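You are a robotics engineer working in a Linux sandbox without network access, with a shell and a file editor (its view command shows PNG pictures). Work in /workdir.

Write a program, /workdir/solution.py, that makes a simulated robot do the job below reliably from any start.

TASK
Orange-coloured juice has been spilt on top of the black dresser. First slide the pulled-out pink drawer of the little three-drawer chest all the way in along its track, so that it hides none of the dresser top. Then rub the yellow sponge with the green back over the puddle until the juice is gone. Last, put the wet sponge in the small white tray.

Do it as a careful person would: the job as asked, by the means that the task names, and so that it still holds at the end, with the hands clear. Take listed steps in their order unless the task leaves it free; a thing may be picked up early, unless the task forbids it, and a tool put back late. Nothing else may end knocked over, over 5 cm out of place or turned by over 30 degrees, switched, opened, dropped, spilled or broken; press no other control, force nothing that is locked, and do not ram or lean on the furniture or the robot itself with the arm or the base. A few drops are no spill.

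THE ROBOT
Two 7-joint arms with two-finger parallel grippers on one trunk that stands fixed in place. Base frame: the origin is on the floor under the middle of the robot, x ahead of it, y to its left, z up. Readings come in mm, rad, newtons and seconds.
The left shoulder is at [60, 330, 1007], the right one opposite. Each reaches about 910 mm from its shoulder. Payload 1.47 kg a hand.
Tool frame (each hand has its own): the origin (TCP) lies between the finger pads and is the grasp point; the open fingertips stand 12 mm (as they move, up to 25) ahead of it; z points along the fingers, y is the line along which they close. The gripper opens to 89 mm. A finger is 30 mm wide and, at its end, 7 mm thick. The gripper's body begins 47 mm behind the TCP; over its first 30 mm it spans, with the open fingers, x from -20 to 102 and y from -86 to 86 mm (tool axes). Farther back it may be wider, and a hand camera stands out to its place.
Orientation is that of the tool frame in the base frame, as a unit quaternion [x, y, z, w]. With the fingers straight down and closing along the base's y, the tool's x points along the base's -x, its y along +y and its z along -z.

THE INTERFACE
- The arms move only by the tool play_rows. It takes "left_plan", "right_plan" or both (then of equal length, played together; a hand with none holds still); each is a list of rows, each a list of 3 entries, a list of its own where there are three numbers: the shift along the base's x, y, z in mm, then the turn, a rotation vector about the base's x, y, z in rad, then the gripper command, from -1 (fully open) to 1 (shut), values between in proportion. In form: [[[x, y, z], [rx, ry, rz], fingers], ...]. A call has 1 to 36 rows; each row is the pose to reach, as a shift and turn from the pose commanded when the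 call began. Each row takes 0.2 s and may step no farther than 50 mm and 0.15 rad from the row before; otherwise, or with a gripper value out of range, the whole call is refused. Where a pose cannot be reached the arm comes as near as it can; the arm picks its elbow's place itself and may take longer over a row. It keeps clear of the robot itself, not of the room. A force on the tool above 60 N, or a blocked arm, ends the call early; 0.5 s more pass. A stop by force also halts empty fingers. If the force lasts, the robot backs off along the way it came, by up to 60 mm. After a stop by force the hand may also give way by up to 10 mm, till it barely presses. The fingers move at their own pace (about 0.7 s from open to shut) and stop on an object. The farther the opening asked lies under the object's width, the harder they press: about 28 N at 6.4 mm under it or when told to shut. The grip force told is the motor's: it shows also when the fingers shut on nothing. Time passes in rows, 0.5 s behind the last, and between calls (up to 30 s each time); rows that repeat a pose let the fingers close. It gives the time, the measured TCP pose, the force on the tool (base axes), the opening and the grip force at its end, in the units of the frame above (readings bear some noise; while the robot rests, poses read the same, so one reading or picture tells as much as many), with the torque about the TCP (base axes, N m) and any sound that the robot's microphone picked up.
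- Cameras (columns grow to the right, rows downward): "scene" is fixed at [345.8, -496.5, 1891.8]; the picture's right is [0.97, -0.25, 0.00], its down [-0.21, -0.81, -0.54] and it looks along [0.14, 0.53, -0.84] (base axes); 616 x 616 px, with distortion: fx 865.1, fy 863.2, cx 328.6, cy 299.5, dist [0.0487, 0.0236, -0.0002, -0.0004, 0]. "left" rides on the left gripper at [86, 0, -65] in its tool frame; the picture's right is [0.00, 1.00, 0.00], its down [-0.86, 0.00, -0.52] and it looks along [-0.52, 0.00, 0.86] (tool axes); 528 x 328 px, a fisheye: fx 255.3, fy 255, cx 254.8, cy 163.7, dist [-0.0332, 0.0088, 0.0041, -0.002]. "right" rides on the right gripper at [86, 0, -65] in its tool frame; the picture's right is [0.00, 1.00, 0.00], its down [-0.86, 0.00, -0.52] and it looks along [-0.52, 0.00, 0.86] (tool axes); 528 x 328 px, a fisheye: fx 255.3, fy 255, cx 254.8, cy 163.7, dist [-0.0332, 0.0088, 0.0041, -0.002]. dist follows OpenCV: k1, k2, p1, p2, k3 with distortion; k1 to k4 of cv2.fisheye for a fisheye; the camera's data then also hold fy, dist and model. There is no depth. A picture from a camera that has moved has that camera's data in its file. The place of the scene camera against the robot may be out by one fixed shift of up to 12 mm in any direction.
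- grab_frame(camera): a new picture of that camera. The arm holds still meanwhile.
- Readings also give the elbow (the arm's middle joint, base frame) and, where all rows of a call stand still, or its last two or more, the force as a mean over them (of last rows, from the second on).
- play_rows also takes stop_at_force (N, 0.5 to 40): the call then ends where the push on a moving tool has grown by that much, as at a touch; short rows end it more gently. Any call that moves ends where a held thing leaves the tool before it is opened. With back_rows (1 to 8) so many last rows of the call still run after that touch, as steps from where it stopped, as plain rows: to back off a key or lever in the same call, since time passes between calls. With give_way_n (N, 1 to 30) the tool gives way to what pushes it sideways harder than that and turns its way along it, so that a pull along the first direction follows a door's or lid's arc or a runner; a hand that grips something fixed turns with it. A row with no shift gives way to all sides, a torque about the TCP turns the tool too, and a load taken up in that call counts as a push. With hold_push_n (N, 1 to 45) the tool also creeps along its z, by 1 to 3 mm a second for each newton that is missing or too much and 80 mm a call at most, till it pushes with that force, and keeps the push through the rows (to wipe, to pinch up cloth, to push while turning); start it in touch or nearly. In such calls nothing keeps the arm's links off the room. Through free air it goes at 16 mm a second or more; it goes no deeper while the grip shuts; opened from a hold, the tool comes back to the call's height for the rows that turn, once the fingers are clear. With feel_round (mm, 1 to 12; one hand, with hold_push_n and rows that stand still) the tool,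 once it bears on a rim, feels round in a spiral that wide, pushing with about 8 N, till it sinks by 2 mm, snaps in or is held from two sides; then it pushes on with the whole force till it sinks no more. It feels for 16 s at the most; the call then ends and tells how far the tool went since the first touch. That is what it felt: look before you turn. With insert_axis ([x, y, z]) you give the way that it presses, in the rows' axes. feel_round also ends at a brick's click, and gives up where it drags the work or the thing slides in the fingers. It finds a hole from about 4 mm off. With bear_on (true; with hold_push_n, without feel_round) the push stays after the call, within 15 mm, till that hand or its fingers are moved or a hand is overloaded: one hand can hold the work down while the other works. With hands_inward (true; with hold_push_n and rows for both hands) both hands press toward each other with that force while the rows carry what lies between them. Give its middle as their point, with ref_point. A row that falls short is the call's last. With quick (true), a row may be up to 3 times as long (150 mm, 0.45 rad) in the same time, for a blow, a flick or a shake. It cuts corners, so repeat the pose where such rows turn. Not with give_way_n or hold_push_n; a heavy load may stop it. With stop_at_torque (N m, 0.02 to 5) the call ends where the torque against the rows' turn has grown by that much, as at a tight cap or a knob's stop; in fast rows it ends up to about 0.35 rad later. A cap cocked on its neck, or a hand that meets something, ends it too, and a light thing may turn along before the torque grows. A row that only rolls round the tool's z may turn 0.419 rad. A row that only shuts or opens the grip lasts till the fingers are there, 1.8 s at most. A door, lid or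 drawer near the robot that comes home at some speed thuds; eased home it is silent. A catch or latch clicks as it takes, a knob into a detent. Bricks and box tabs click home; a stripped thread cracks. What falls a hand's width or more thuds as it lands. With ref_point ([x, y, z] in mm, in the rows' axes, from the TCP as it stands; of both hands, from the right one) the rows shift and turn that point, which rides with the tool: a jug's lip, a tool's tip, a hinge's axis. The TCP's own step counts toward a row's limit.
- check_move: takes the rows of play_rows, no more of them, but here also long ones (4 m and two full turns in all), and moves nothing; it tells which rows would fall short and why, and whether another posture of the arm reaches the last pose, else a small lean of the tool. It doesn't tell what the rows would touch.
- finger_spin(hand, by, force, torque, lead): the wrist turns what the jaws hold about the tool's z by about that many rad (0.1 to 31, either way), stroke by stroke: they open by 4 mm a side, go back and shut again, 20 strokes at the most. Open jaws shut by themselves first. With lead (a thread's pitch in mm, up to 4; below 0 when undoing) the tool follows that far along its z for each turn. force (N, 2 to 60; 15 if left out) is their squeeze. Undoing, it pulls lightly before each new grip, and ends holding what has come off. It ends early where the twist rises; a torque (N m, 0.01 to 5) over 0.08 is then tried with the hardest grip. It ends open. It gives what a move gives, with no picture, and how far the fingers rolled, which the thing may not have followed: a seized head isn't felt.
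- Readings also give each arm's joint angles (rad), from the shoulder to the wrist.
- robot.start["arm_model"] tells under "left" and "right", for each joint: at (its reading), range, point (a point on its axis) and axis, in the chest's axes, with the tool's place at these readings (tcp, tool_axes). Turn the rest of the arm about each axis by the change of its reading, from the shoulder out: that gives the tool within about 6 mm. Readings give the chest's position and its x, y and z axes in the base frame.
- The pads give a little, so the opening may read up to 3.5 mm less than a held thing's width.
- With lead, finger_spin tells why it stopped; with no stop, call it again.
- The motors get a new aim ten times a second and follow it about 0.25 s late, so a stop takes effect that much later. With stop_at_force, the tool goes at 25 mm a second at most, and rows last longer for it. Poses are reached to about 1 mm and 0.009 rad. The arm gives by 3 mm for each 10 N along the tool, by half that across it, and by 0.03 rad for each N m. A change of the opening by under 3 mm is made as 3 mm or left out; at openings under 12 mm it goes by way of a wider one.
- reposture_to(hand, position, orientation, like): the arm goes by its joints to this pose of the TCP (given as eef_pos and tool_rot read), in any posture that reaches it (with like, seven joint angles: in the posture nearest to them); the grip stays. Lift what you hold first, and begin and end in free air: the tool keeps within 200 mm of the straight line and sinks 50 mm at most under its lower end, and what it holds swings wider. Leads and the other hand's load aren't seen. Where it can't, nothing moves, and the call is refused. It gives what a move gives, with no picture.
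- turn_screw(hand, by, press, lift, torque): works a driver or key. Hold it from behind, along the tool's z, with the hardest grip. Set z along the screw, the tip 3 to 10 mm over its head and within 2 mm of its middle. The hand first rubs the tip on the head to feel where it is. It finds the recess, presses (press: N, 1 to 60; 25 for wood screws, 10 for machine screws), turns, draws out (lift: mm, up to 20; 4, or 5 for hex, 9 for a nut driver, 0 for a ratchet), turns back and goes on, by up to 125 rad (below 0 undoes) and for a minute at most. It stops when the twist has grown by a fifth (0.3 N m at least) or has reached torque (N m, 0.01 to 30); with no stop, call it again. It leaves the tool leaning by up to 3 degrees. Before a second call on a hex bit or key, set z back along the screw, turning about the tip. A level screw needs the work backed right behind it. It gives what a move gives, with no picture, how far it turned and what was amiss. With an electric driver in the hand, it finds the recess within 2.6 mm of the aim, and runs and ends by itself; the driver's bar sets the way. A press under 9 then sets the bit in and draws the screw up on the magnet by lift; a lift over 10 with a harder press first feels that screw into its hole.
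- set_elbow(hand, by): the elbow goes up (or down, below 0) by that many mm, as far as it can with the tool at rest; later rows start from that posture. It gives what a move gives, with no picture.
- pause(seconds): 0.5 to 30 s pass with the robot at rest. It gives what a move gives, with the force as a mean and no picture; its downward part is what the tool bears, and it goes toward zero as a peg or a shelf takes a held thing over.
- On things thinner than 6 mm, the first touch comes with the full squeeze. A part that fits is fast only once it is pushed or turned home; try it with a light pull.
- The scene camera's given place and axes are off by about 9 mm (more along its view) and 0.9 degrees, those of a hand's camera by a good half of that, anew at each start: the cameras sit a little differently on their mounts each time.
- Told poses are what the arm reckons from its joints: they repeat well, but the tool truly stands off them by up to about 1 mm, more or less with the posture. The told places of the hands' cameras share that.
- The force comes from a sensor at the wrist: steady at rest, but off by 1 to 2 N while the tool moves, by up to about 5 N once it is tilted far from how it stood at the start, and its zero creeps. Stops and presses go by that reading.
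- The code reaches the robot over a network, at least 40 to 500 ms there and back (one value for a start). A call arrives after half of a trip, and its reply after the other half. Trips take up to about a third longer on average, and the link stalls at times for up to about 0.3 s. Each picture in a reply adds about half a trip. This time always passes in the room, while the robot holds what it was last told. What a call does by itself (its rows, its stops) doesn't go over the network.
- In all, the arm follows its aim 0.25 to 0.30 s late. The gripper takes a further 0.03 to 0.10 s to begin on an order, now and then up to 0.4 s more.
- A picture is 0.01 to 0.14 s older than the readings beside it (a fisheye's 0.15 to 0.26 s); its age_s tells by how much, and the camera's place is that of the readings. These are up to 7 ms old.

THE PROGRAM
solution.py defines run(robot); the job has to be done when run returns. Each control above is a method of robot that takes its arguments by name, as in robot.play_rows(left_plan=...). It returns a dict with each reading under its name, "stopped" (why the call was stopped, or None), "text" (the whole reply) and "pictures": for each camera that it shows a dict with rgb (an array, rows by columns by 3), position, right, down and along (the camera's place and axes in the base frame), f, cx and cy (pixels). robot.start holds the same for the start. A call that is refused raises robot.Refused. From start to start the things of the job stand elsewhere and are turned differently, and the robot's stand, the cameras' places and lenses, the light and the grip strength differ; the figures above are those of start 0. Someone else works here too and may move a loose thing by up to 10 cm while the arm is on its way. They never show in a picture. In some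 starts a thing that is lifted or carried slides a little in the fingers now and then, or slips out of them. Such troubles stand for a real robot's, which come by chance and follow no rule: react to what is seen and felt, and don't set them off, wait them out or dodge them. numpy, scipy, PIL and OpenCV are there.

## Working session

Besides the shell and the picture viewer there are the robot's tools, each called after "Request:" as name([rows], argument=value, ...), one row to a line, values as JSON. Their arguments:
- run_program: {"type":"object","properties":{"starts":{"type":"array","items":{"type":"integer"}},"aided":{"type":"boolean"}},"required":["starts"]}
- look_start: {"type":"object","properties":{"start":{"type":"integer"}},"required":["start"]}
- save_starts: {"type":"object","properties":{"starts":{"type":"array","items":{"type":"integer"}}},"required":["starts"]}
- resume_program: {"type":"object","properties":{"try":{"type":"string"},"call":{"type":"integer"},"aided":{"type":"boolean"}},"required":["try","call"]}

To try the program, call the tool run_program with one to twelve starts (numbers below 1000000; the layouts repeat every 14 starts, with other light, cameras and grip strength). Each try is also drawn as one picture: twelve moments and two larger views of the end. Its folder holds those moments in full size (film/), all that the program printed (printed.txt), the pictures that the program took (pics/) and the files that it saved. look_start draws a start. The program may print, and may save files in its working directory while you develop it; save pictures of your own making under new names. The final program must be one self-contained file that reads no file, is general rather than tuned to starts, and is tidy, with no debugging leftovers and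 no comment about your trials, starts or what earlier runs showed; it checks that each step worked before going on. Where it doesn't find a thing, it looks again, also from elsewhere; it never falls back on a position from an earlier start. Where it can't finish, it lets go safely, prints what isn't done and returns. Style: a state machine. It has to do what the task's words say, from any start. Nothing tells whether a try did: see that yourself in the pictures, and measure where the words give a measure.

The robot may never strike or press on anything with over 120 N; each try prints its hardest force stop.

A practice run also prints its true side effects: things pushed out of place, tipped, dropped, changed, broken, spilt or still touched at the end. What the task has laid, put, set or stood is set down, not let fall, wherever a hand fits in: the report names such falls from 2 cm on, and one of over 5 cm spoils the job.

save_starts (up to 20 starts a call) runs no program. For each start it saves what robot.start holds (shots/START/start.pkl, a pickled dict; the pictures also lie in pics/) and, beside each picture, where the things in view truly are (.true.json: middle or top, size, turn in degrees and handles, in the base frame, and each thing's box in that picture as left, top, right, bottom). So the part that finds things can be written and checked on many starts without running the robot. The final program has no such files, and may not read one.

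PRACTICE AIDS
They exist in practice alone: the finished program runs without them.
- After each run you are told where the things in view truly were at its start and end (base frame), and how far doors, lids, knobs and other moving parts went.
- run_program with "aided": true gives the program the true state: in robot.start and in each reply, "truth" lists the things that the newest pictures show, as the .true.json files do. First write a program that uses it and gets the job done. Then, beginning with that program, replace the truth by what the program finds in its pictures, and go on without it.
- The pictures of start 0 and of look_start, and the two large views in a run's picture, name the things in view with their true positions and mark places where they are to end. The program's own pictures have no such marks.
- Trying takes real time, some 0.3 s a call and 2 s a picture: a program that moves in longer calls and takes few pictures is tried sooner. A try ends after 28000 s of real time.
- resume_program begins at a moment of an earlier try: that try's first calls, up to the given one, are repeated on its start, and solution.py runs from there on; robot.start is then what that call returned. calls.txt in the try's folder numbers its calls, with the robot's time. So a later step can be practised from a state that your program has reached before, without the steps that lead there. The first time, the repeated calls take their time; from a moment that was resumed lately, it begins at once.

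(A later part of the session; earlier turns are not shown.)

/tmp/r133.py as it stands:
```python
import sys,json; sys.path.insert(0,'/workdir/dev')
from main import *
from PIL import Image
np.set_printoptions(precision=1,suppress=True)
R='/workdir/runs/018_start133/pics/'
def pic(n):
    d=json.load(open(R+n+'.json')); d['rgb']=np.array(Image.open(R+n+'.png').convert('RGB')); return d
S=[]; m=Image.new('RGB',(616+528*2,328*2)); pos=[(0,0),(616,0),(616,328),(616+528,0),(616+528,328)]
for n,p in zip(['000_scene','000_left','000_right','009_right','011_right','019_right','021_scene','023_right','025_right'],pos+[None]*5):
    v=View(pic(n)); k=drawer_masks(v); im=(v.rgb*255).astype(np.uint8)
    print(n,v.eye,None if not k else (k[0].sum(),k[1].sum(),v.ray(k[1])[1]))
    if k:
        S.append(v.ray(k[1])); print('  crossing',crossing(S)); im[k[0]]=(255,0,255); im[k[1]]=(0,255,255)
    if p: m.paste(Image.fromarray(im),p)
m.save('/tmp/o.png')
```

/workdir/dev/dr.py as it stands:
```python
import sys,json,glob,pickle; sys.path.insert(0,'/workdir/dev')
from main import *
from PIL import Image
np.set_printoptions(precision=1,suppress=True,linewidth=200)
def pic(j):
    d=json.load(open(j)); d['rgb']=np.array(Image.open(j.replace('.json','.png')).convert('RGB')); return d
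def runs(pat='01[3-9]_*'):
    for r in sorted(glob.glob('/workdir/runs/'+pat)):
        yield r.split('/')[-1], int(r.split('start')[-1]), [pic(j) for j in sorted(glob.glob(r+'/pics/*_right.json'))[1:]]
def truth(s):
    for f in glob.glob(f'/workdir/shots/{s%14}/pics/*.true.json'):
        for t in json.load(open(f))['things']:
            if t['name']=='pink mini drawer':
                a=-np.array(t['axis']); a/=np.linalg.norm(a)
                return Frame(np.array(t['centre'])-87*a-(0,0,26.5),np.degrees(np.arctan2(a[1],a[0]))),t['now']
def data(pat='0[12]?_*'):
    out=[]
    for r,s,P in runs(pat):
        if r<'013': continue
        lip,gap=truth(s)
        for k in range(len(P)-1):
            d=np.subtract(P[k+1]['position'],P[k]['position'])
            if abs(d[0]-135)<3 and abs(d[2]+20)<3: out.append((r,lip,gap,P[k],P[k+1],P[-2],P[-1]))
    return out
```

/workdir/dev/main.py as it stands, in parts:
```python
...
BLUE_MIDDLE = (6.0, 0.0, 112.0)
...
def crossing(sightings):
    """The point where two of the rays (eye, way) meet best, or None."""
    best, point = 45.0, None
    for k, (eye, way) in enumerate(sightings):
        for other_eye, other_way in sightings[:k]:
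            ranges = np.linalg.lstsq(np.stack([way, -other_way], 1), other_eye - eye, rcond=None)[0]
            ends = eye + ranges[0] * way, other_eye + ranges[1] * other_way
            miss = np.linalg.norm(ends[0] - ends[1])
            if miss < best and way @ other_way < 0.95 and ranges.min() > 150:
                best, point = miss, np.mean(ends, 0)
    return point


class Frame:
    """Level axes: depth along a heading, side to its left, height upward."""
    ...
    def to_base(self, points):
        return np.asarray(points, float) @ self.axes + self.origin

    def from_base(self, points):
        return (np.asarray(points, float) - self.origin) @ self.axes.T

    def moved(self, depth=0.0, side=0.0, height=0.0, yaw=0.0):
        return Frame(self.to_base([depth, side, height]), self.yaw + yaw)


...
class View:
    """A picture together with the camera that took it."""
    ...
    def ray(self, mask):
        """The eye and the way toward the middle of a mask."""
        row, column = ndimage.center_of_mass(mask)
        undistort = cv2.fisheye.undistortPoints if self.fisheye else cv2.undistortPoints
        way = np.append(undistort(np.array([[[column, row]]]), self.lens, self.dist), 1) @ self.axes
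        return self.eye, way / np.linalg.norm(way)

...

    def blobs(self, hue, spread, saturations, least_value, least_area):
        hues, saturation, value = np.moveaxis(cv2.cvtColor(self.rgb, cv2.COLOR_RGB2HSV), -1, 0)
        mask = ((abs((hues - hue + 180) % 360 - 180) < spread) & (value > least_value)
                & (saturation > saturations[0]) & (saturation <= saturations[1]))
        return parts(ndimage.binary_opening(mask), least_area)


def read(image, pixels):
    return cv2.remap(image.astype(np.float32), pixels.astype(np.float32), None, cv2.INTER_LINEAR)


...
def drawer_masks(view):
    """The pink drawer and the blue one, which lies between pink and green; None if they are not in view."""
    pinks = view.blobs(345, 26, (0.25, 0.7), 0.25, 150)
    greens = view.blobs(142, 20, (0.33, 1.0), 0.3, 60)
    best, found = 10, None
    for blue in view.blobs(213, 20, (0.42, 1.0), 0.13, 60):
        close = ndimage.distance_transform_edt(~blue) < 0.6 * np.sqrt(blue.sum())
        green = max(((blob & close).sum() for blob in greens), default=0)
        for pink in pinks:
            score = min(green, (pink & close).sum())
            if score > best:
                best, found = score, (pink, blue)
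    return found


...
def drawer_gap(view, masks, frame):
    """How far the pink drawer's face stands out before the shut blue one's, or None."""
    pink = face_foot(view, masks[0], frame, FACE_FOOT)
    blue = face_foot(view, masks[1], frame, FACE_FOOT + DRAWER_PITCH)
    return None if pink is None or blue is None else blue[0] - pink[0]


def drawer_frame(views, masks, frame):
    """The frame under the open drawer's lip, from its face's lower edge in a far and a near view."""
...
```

View /tmp/o.png

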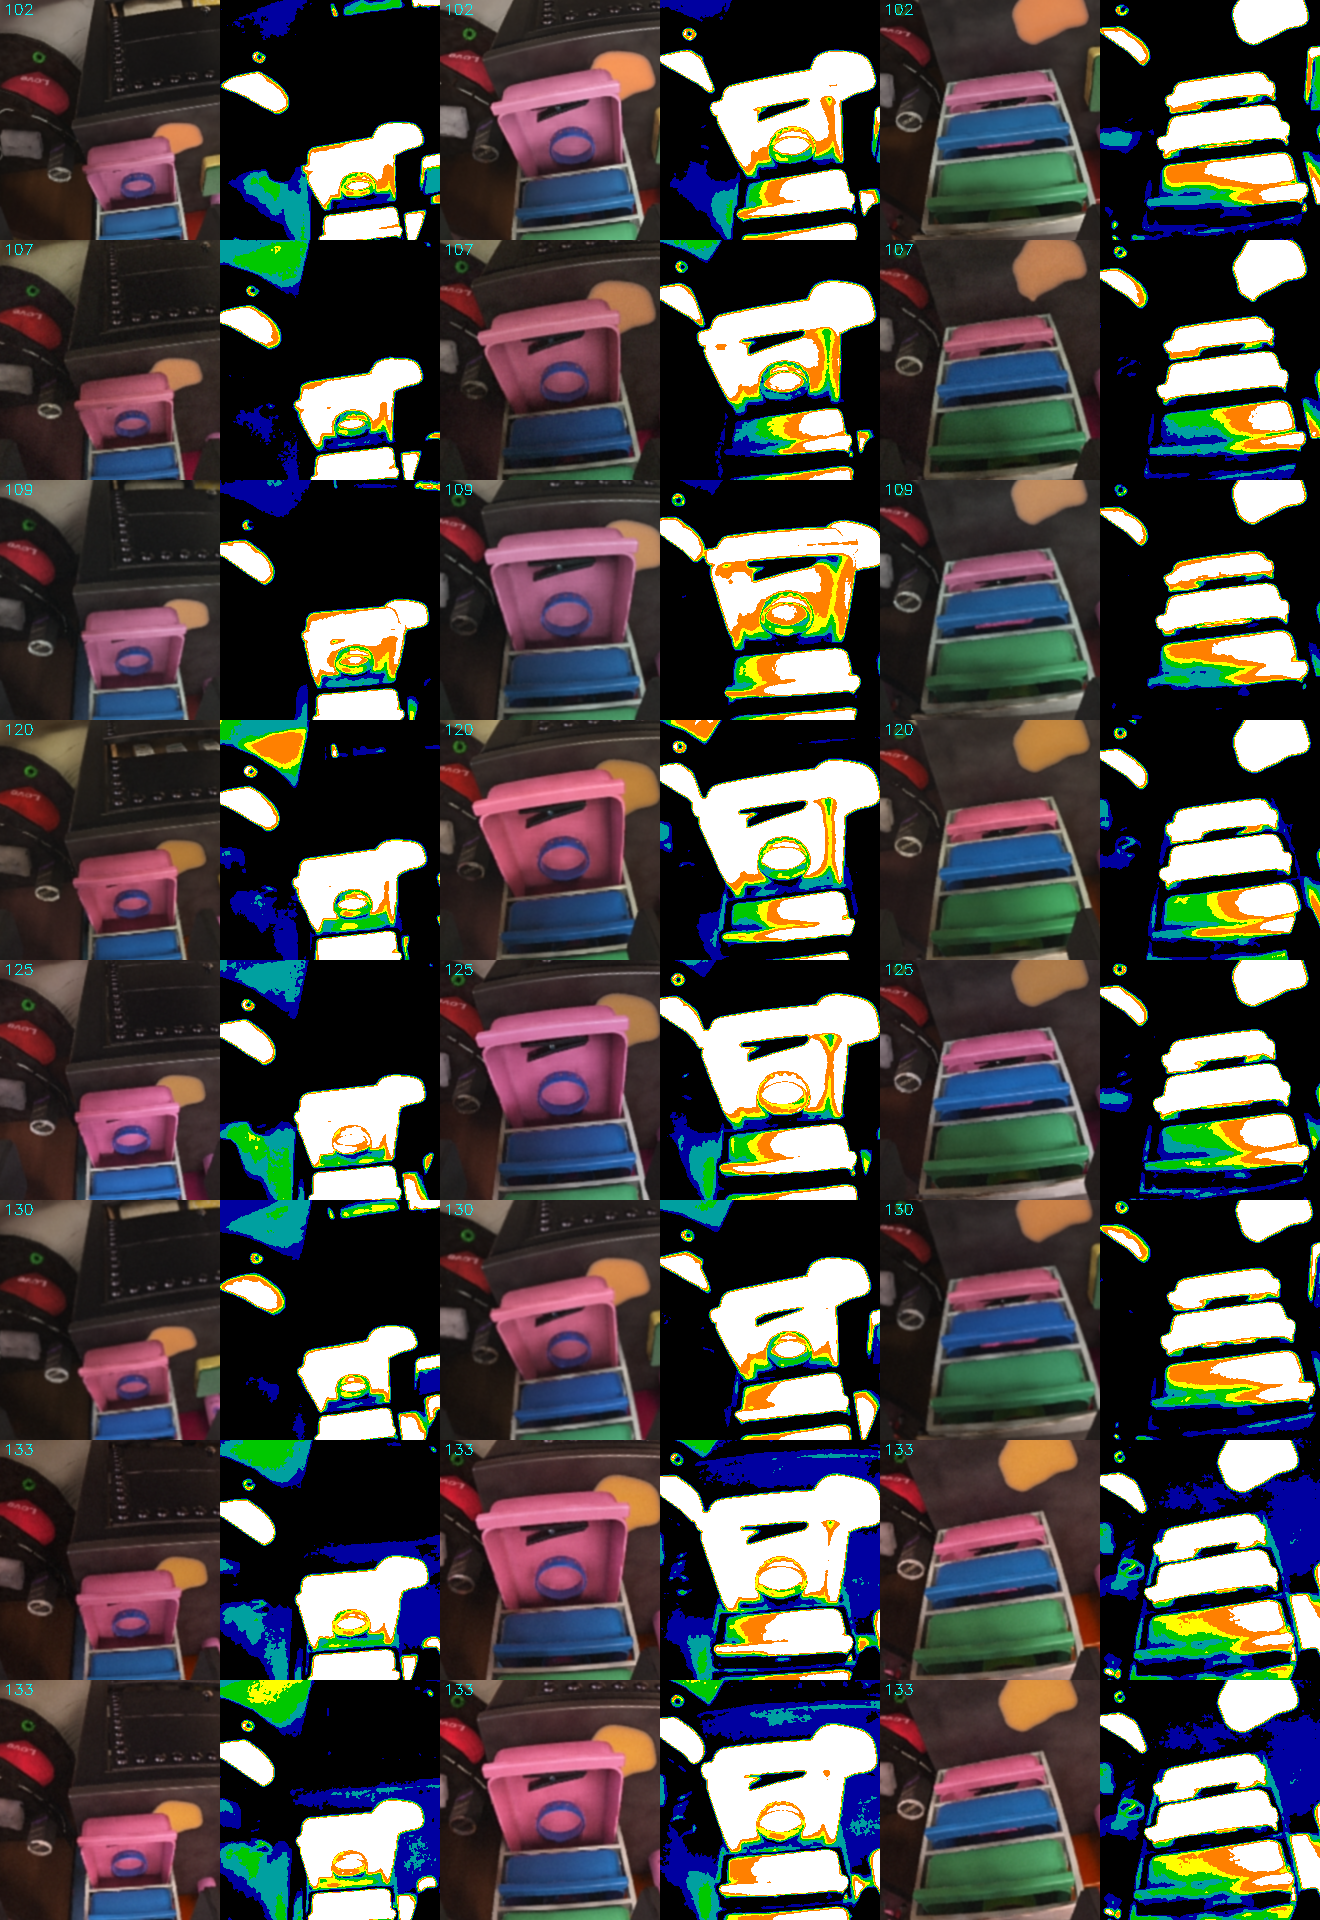

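```bash
cd /workdir/dev && cp main.py main_018.py && python3 - <<'E'
s=open('main.py').read()
def rep(a,b):
    global s
    assert s.count(a)==1,a
    s=s.replace(a,b)
rep("def blobs(self, hue, spread, saturations, least_value, least_area):","def blobs(self, hue, spread, saturations, least_chroma, least_area):")
rep("& (value > least_value)","& (saturation * value > least_chroma)")
rep("(0.25, 0.7), 0.25, 150)","(0.25, 0.7), 0.18, 150)")
rep("(0.33, 1.0), 0.3, 60)","(0.33, 1.0), 0.12, 60)")
rep("(0.42, 1.0), 0.13, 60)","(0.42, 1.0), 0.08, 60)")
open('main.py','w').write(s)
E
cat > t14.py <<'E'
import sys,importlib; sys.path.insert(0,'/workdir/dev')
from dr import *
from multiprocessing import Pool
M=importlib.import_module(sys.argv[1])
cv2.setNumThreads(1)
AUG=[(1,1,1),(1.25,1.25,1.25),(.75,.75,.75),(1.1,1,1),(1.2,1.1,1.15),(.92,1,1.08),(1,1.08,1),(1.05,1,.9)]
def aug(p,g): return {**p,'rgb':np.clip(p['rgb']*np.array(g),0,255).astype(np.uint8)}
def one(d):
    r,lip,gap,far,near,mid,last=d; out=[]
    rough=M.Frame(np.array(near['position'])-(-130-99,0,215+38),0.0); rough.origin[1]-=17
    for g in AUG:
        views=[M.View(aug(p,g)) for p in (far,near)]
        masks=[M.drawer_masks(v) for v in views]
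        L=M.drawer_frame(views,masks,rough) if all(masks) else None
        G=None if L is None else M.drawer_gap(views[0],masks[0],L.moved(depth=100))
        if G is None: out.append([np.nan]*7); continue
        F=L.moved(depth=G); v=M.View(aug(last,g)); m=M.drawer_masks(v); e=M.drawer_gap(v,m,F) if m else None
        out.append([*lip.from_base(L.origin),L.yaw-lip.yaw,G-gap,np.nan if e is None else e,np.linalg.norm(F.origin-rough.origin)])
    return np.array(out)
D=data()
with Pool(8) as P: R=np.array(P.map(one,D))
for d,r in zip(D,R):
    dev=np.abs(r-r[0]).max(1)
    if len(sys.argv)>2 or not (dev<5).all() or (abs(r[0,:3])>14).any(): print(d[0][9:],r[0],dev)
print('sd',np.nanstd(R[:,0],0),'mean',np.nanmean(R[:,0],0),'max',np.nanmax(abs(R),(0,1)))
E
nproc; echo OLD; python3 t14.py main_018 | tail -40; echo NEW; python3 t14.py main
```

```text
2
OLD
100 [4.4 1.8 4.3 0.7 1.2 0.6 5.1] [0.  1.8 1.6 1.6 2.4 nan 0.5 2.8]
101 [ 4.  -3.8 -0.4  0.2  1.5  1.6 16.6] [0.  0.3 0.5 2.3 9.5 0.6 0.5 2.5]
102 [ 1.1 -4.   6.   0.4  0.8  0.3 27.9] [  0.    4.2   1.6   4.6 100.4   1.1   0.1   4.7]
103 [-17.3   2.9   4.3  -0.3   2.2   2.4  12.9] [0.  0.4 1.  0.4 0.5 1.4 1.  2.7]
105 [ -2.1 -12.3   8.3   0.5   2.1   0.5  16.2] [ 0.   3.4  1.3  4.6 67.1  1.5  1.1  3.3]
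109 [-0.8 -3.3  4.4 -0.1  0.9  0.5  8.2] [0.  0.7 0.6 1.5 2.1 nan 1.7 3.9]
110 [10.6 -2.3 -0.2 -0.2 -0.1 -0.  10.5] [  0.  258.4   0.6   1.2   1.7   nan   1.3   2.8]
111 [-9.3 -0.6  6.8  0.   0.5  1.4 18.2] [0.  0.3 0.8 0.9 0.3 nan 1.7 1.7]
112 [ 1.4 -3.8  0.8 -0.6  0.8 -0.1 16.9] [  0.  123.9   1.    2.2  62.9   2.2   1.2   2.5]
113 [-2.6 -4.4 -3.7 -0.5  1.1  3.1 25.5] [  0.    2.2   0.9   1.1 126.2   1.8   0.6   1.2]
16 [ 0.2  1.1  3.   0.   1.   1.3 17. ] [  0.  149.6   1.9   nan  56.    1.6   1.5   2.2]
17 [-0.5  0.7  2.7 -0.3 -0.5  0.8 34.4] [ 0.   2.   0.7 89.  52.2  0.8  1.8  1.3]
18 [ 3.2 -1.9  0.2 -0.  -1.5  0.4 13.1] [0.  4.3 1.  1.6 1.9 1.9 1.2 nan]
19 [-4.3 -6.2 -0.6 -0.2  1.6  3.  14.8] [ 0.   0.3  2.4  2.5  0.7  nan 66.2  2.4]
21 [-7.6 -8.6 -4.8  0.3  2.3  2.8 16.4] [  0.  100.9   4.6   1.8   3.9   nan   1.    3.6]
22 [-5.8 -5.5  1.  -0.3  0.6  0.6 24.2] [  0.  111.1   1.3   0.4  61.1   1.9   2.    0.8]
24 [ 2.3 -4.4 -1.5  0.1 -0.3  1.3 25.8] [ 0.  60.   2.2  nan 87.2  nan  0.5  1.3]
25 [ 2.4 -1.5  4.  -0.2 -0.9  0.2 31.3] [  0.  116.4   0.5   1.9 111.9   2.6   0.6   nan]
27 [ 4.6  2.3 -0.3  0.1 -0.4  1.2 13.8] [ 0.   1.1  0.8  2.8 82.8  1.4  0.5  nan]
17 [ 0.1  1.   1.3 -0.3  2.   1.3 31. ] [  0.   77.3   2.  101.7 101.1   2.    1.6   3.1]
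19 [-4.6 -6.8 -0.3 -0.3  0.2  2.5 16. ] [ 0.   0.5  1.1  0.8  1.   nan 63.4  1.1]
114 [ 0.4 -5.  -0.7  0.1 -0.1  0.7  6.6] [  0.    1.3   1.5   1.3 139.5   1.2   0.8   1.7]
115 [-6.  -1.9  6.3 -0.4 -0.5  1.  10.2] [ 0.   1.8  1.2  nan 55.9  1.6  1.   nan]
120 [ 15.5  -6.5 -14.1  -0.1  -1.    1.1   8.8] [0.  1.8 1.8 1.5 0.4 2.  1.4 1.6]
121 [-2.3 -4.2  1.1 -0.6  1.6  1.3 12.3] [ 0.   4.   0.6  1.1 13.5  0.6  0.3  1.7]
122 [  9.   -8.1  -7.9  -0.1   1.9   1.7 117.9] [ 0.  69.4  3.3  nan  nan  3.3  3.4  nan]
123 [-0.6 -2.3 -3.7 -0.1  0.1  0.5  2.7] [0.  0.9 2.1 2.  nan 3.2 2.1 4.2]
125 [-1.8  2.6 -9.8  0.3  2.4  1.9  7.6] [0.  1.3 2.1 2.1 nan nan 0.2 3.6]
127 [-0.8 -3.2  8.6  0.8 -0.4  1.1  3.6] [  0.    1.6   2.2   0.5 147.8   1.8   1.1   0.8]
128 [-3.  -3.   1.6  0.4  0.6  1.7 20.7] [0.  0.9 1.5 nan 2.1 2.8 1.  nan]
129 [-1.7 -2.4 -1.7  0.1 -0.6 -0.5 24.3] [ 0.   nan  0.6 59.2 60.   0.8  0.7  nan]
131 [ 9.3 -1.4 -0.9  0.3 -1.9 -0.5  7.7] [  0.    1.5   0.7   0.9 108.8   2.3   1.    1.2]
132 [-8.4  0.3  1.2  0.4  0.3  1.2 10.1] [0.  1.9 2.3 nan nan 2.3 1.  nan]
133 [-67.   38.9  78.5  -1.8 -66.7 -14.9 173.5] [  0.  159.  153.1   nan 151.7 154.5 151.2 150.8]
133 [-43.8  40.3   1.9  -2.7  57.3   1.7  36.3] [  0.  144.2  57.6  13.1 147.8  57.4  58.3  62. ]
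134 [-2.  -4.   2.2 -0.4  0.6  0.1  6.6] [  0.   49.5   0.5  58.1 141.4 212.3   1.3   3.5]
135 [ 8.4 -5.3 -8.1  0.3  0.2  2.4 13.4] [  0.  138.9   2.1   nan 150.2   4.4   0.3   nan]
138 [-4.  -2.3  6.8 -0.   1.1  0.9 15. ] [ 0.   2.7  0.8  nan 53.6  nan  2.6  2.4]
sd [12.1  8.7 11.6  0.6 12.1  2.4 27.2] mean [-2.  -1.2  1.8 -0.1  0.4  0.9 20.9] max [130.8  89.6 120.6   6.5 114.8 152.6 268.9]
NEW
100 [4.5 2.9 4.2 0.6 0.3 0.4 4.3] [0.  0.6 0.9 1.1 1.  nan 0.9 1. ]
102 [-0.1 -1.1  7.4  0.6 -0.4  0.4 25.6] [0.  1.3 2.2 1.3 0.8 nan 1.9 2. ]
103 [-17.5   3.9   4.3  -0.3   2.2   2.6  13.2] [ 0.   0.5  2.4  0.4  1.  69.6  1.5  1.2]
107 [10.8  1.8 -6.3  0.2  2.1  2.3  7.5] [0.  1.1 nan 1.7 2.  0.9 2.4 3. ]
108 [-4.9  2.6  6.3  0.1  0.9  1.3 10.7] [0.  0.4 0.9 1.9 1.3 nan 0.6 3.9]
109 [-1.2 -1.4  5.1  0.1 -0.9  0.8 11.3] [0.  3.3 nan 2.5 1.3 nan 0.9 0.7]
110 [10.5 -1.9 -0.2  0.2 -0.6 -0.  11.3] [0.  nan 1.  1.4 1.8 nan 1.  2.8]
111 [-9.1  0.7  6.5  0.2  1.6  1.4 19. ] [0.  0.8 1.1 2.1 1.4 nan 0.8 1.7]
16 [-0.7  0.7  4.1  0.2  0.7  1.  18.6] [  0.  187.3   1.    0.9   2.    1.9   1.1   1.9]
18 [ 3.3  1.   0.1  0.4 -2.   0.3 11.6] [0.  0.4 nan 2.1 2.9 1.2 2.4 nan]
19 [-4.5 -5.3 -0.5 -0.2  1.1  2.8 14.9] [ 0.   1.3  nan  3.3  0.4  nan 65.3  2.7]
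20 [ 4.9 -6.4 -5.8  0.3  1.5  2.3  2.6] [ 0.  95.4  2.6  2.   1.1  1.5  1.5  2.1]
21 [-7.7 -1.2 -4.4  0.   1.4  2.5 20.1] [ 0.  98.   1.9  1.4  1.1  nan  0.5  2.1]
24 [ 2.4 -3.4 -1.5 -0.   0.3  1.3 26.9] [0.  1.9 1.1 0.9 1.3 nan 1.1 1.9]
25 [ 2.5 -0.9  4.  -0.   0.2  0.1 30.3] [0.  3.1 1.5 1.4 1.5 0.5 1.9 nan]
27 [ 4.6  3.4 -0.1  0.3 -1.   1.  14.3] [0.  1.2 1.3 1.2 2.1 2.1 1.7 nan]
19 [-4.8 -4.9 -0.1 -0.3  0.8  2.3 15. ] [ 0.   1.4  1.9  1.5  1.9  nan 66.2  3.2]
115 [-5.8 -1.9  6.2 -0.1 -0.1  1.2  9.4] [0.  2.  1.7 nan 0.3 1.5 2.5 nan]
120 [ 15.3  -5.7 -14.    0.   -0.9   1.5   8.6] [0.  0.5 1.8 0.7 1.5 1.5 1.2 1.2]
122 [  8.9  -5.9  -7.9   0.1   1.8   1.8 118.6] [0.  0.4 2.4 nan 1.2 2.9 2.1 nan]
125 [-2.5  1.8 -9.   0.7  0.9  2.   9.8] [0.  2.  1.2 2.  2.1 nan 0.4 1.4]
128 [-2.5 -1.6  1.   0.5  1.2  2.4 19.2] [0.  1.  1.4 nan 2.5 0.8 1.9 nan]
129 [-0.6 -1.5 -2.9 -0.1  0.1 -0.3 26.4] [0.  2.3 1.4 4.  3.4 1.4 3.1 nan]
132 [-7.8  0.8  0.6  0.5  0.6  1.   9. ] [0.  1.6 2.7 3.8 1.4 1.9 1.  nan]
134 [-2.7 -1.2  2.9 -0.5 -0.3 -0.2  8.9] [ 0.  27.4  1.4  2.2  5.   nan  3.9  1.8]
135 [ 9.3 -4.  -9.   0.4  1.1  2.5 15. ] [0.  2.6 3.1 2.9 2.2 3.6 2.2 nan]
138 [-4.  -2.6  6.5  0.1  1.6  1.  14.4] [0.  0.5 2.9 1.2 0.9 nan 2.  2.6]
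sd [ 5.5  3.   4.9  0.4  1.1  0.9 17. ] mean [ 0.1 -1.6  0.6  0.1  0.6  1.2 17.9] max [ 96.4  34.9  97.8   4.7 102.9  27.6 205.9]
```

```bash
cd /workdir && sed -e "s#018_start133#017_start122#" -e "s#\['000_scene'.*'025_right'\]#['000_scene','000_left','000_right']+[f.split('/')[-1][:-5] for f in sorted(__import__('glob').glob(R+'*_right.json'))[1:]]#" -e "s/from main import/from main_018 import/" /tmp/r133.py > /tmp/r122.py; python3 /tmp/r122.py; python3 -c "
import sys; sys.path.insert(0,'dev')
from dr import *
l,g=truth(122); print(l.moved(depth=g).to_base(BLUE_MIDDLE))"
```

```text
000_scene [ 393.7   24.3 1995.5] (np.int64(8155), np.int64(1379), array([ 0.2, -0.1, -1. ]))
  crossing None
000_left [ 272.9  155.6 1252.4] None
000_right [ 370.  -661.6 1167. ] None
010_right [ 210.6 -212.7 1188.1] (np.int64(4461), np.int64(577), array([ 0.9,  0.1, -0.4]))
  crossing None
012_right [ 210.3 -362.5 1237.8] (np.int64(3494), np.int64(1228), array([ 0.8,  0.4, -0.5]))
  crossing [ 555.7 -161.9 1030.4]
015_right [ 185.2 -144.6 1191.4] (np.int64(4138), np.int64(1437), array([ 0.9,  0.1, -0.4]))
  crossing [ 638.3 -113.9  986.4]
017_right [ 320.1 -144.8 1171.2] (np.int64(7658), np.int64(2569), array([ 0.9,  0.1, -0.5]))
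  crossing [ 641.7 -112.   985.3]
026_right [ 437.5 -114.4 1178.1] (np.int64(4330), np.int64(4202), array([ 0.7,  0. , -0.7]))
  crossing [ 660.8 -100.9  974. ]
034_right [ 457.3 -112.3 1177.9] (np.int64(3357), np.int64(4351), array([ 0.7,  0. , -0.7]))
  crossing [ 660.8 -100.9  974. ]
[ 636.9 -100.8  990.5]
```

View /tmp/o.png

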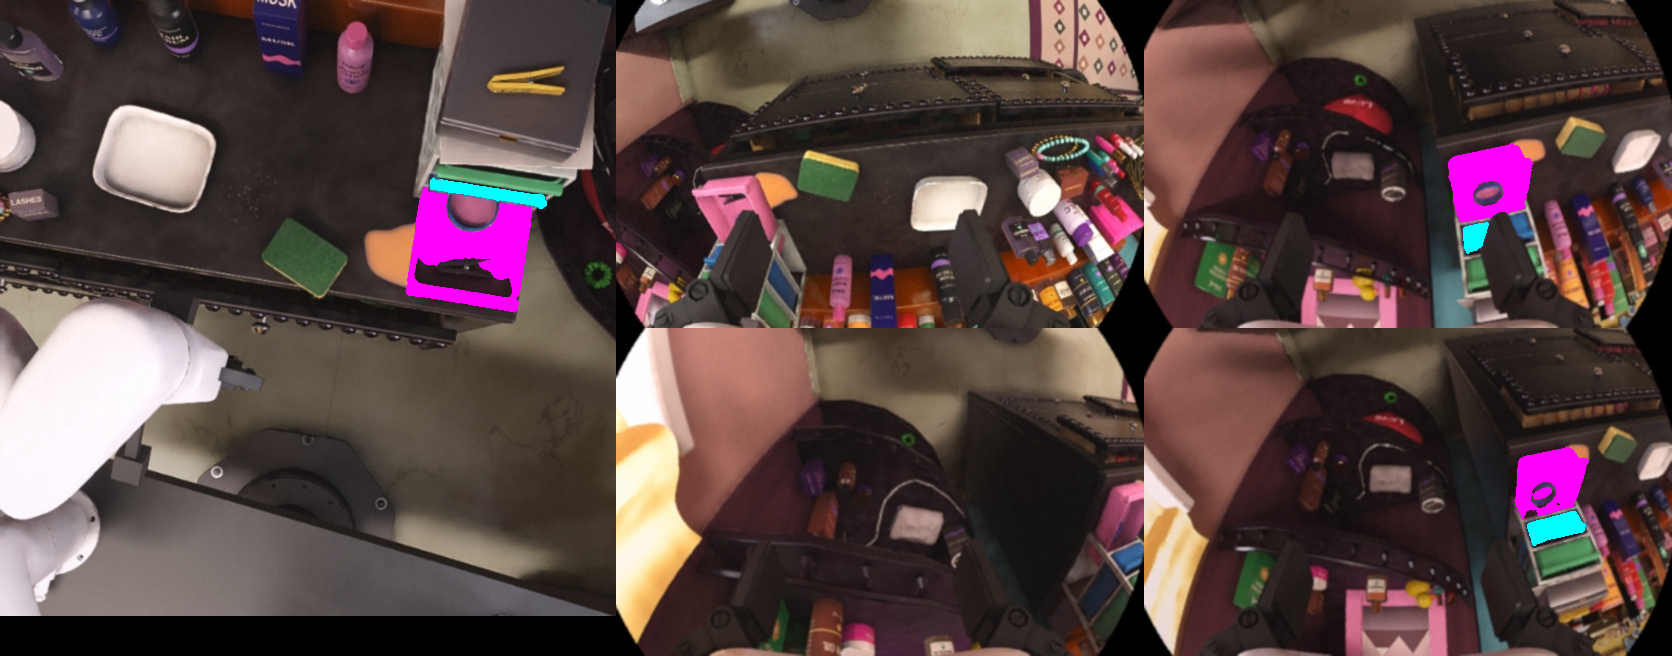

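```bash
cd /workdir/dev && cat > /tmp/s3.py <<'E'
import sys; sys.path.insert(0,'/workdir/dev')
from dr import *
AUG=[(1,1,1),(1.25,1.25,1.25),(.75,.75,.75),(1.1,1,1),(1.2,1.1,1.15),(.92,1,1.08),(1,1.08,1),(1.05,1,.9)]
def aug(p,g): return {**p,'rgb':np.clip(p['rgb']*np.array(g),0,255).astype(np.uint8)}
cases=eval(sys.argv[1])
D={d[0][9:]:d for d in data()}
ims=[]
for n,a in cases:
    r,lip,gap,far,near,mid,last=D[str(n)]
    for p in (far,near,last):
        v=View(aug(p,AUG[a])); k=drawer_masks(v); im=(v.rgb*255).astype(np.uint8)
        if k:
            for m,c in zip(k,((255,255,0),(0,255,255))): im[m&~ndimage.binary_erosion(m)]=c
        im=im[30:300,130:390].copy(); cv2.putText(im,f'{n} {a}',(3,14),0,.5,(0,255,255)); ims.append(im)
while len(ims)%6: ims.append(ims[0]*0)
Image.fromarray(np.concatenate([np.concatenate(ims[i:i+6],1) for i in range(0,len(ims),6)],0)).save('/tmp/o.png')
E
python3 /tmp/s3.py "[(100,5),(103,5),(107,2),(110,1),(16,1),(19,6),(20,1),(115,3),(25,7),(129,7)]"
```

```text
(no output)
```

View /tmp/o.png

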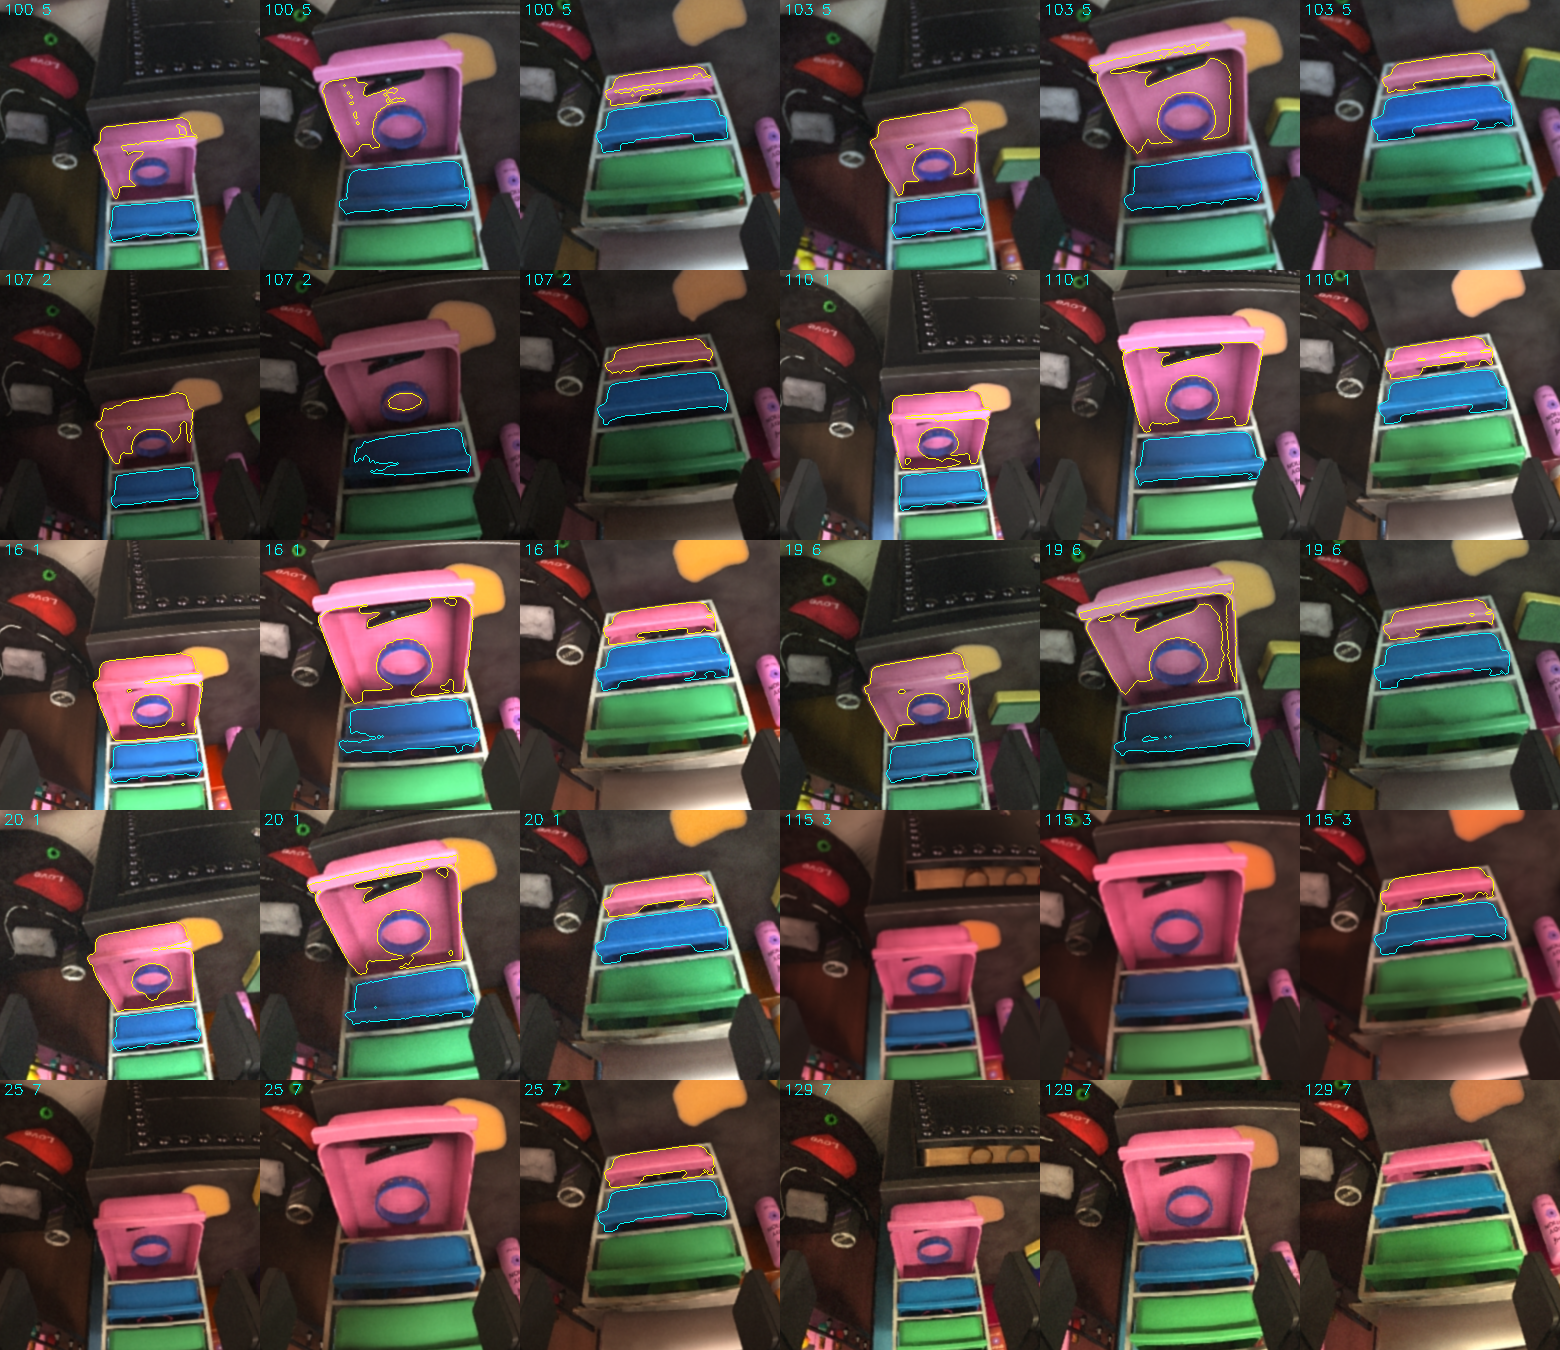

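```bash
cd /workdir/dev && python3 - <<'E'
s=open('main.py').read()
def rep(a,b):
    global s
    assert s.count(a)==1,a
    s=s.replace(a,b)
rep("view.blobs(345, 26, (0.25, 0.7), 0.18, 150)","view.blobs(332, 38, (0.15, 0.75), 0.16, 150)")
rep("view.blobs(142, 20, (0.33, 1.0), 0.12, 60)","view.blobs(137, 32, (0.28, 1.0), 0.12, 60)")
rep("view.blobs(213, 20, (0.42, 1.0), 0.08, 60)","view.blobs(211, 24, (0.38, 1.0), 0.07, 60)")
rep('''    """The point where two of the rays (eye, way) meet best, or None."""
    best, point = 45.0, None
''','''    """The point where two of the rays (eye, way) meet most closely and squarely, or None."""
    least_error, point = np.inf, None
''')
rep('''            miss = np.linalg.norm(ends[0] - ends[1])
            if miss < best and way @ other_way < 0.95 and ranges.min() > 150:
                best, point = miss, np.mean(ends, 0)
''','''            miss, sine = np.linalg.norm(ends[0] - ends[1]), np.linalg.norm(np.cross(way, other_way))
            if miss < 45 and sine > 0.45 and ranges.min() > 150 and (error := (miss + 20) / sine) < least_error:
                least_error, point = error, np.mean(ends, 0)
''')
open('main.py','w').write(s)
E
cat > t15.py <<'E'
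import sys,importlib; sys.path.insert(0,'/workdir/dev')
from dr import *
from multiprocessing import Pool
M=importlib.import_module(sys.argv[1]); cv2.setNumThreads(1)
AUG=[(1,1,1),(1.2,1.2,1.2),(.94,1,1.06),(1.05,1,.92)]
def aug(p,g): return {**p,'rgb':np.clip(p['rgb']*np.array(g),0,255).astype(np.uint8)}
def one(a):
    s,d=a
    lip,gap=truth(s); B=lip.moved(depth=gap).to_base(BLUE_MIDDLE); out=[]
    for g in AUG:
        S=[];bad=[]
        for c in ('scene','left','right'):
            v=M.View(aug(pic(f'{d}/pics/000_{c}.json'),g)); m=M.drawer_masks(v)
            if m:
                e,w=v.ray(m[1]); S.append((e,w)); x=np.linalg.norm(np.cross(B-e,w))
                if x>70: bad.append((c,int(x)))
        P=M.crossing(S); out.append((len(S),bad,None if P is None else (P-B).round()))
    return out
A=[(s,f'/workdir/shots/{s}') for s in range(100)]+[(int(r.split('start')[-1]),r) for r in sorted(glob.glob('/workdir/runs/01[478]_*')+glob.glob('/workdir/runs/019_*')+glob.glob('/workdir/runs/02?_*'))]
with Pool(2) as P: R=P.map(one,A)
for k in range(len(AUG)):
    E=np.array([r[k][2] for r in R if r[k][2] is not None])
    print(AUG[k],'seen',sum(r[k][0] for r in R),'crossed',len(E),'of',len(R),'min',E.min(0),'max',E.max(0),'false',[(a[0],r[k][1]) for a,r in zip(A,R) if r[k][1]])
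E
python3 t14.py main; time python3 t15.py main;  python3 t15.py main_018
```

```text
103 [-17.3   3.9   4.5  -0.4   1.6   2.   13.6] [0.  1.9 0.8 1.3 0.7 3.5 0.8 1.4]
109 [-0.6 -2.1  4.3  0.   0.5  0.4  9. ] [0.  0.8 1.8 1.6 1.2 nan 1.1 1.5]
18 [ 2.8  0.9  0.6  0.1 -1.8  0.5 11.3] [0.  1.4 nan 2.2 3.8 0.9 4.8 3.9]
19 [-4.5 -6.6  0.  -0.1  0.8  2.5 15.9] [ 0.   0.5  0.7  1.4  0.5 74.1  1.5  3.1]
21 [-8.1 -2.2 -4.2  0.1  1.6  2.3 19.9] [0.  0.5 1.5 1.3 2.  nan 1.7 2.4]
23 [ 4.9  3.  -4.4 -0.3 -0.1  1.5  4.6] [0.  3.  0.8 1.3 4.6 2.3 1.2 7.1]
19 [-4.2 -5.9 -1.  -0.3  1.6  2.7 13.9] [ 0.   0.6  1.   1.6  2.6 70.2  1.6  3.6]
120 [ 15.8  -6.3 -14.6   0.   -0.9   1.3   8. ] [0.  0.3 1.1 1.  0.5 2.1 1.4 2.2]
sd [ 5.6  2.9  4.8  0.4  1.   0.9 17.1] mean [ 0.1 -2.3  0.7  0.1  0.6  1.2 17.6] max [ 34.8  38.8  43.    1.4  44.8  11.6 123.4]
(1, 1, 1) seen 375 crossed 129 of 136 min [-29. -24. -25.] max [32. 33. 27.] false []
(1.2, 1.2, 1.2) seen 376 crossed 129 of 136 min [-29. -24. -25.] max [32. 33. 27.] false [(66, [('left', 486)])]
(0.94, 1, 1.06) seen 373 crossed 129 of 136 min [-29. -24. -25.] max [32. 34. 27.] false []
(1.05, 1, 0.92) seen 376 crossed 128 of 136 min [-29. -25. -26.] max [33. 34. 27.] false [(66, [('left', 486)])]
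(1, 1, 1) seen 374 crossed 129 of 136 min [-39. -24. -25.] max [33. 33. 27.] false []
(1.2, 1.2, 1.2) seen 374 crossed 129 of 136 min [-39. -24. -25.] max [32. 33. 28.] false []
(0.94, 1, 1.06) seen 375 crossed 129 of 136 min [-39. -25. -25.] max [32. 34. 31.] false []
(1.05, 1, 0.92) seen 337 crossed 122 of 136 min [-39. -25. -25.] max [33. 34. 28.] false [(66, [('left', 486)])]
real	0m33.628s
user	1m2.688s
sys	0m3.087s
```

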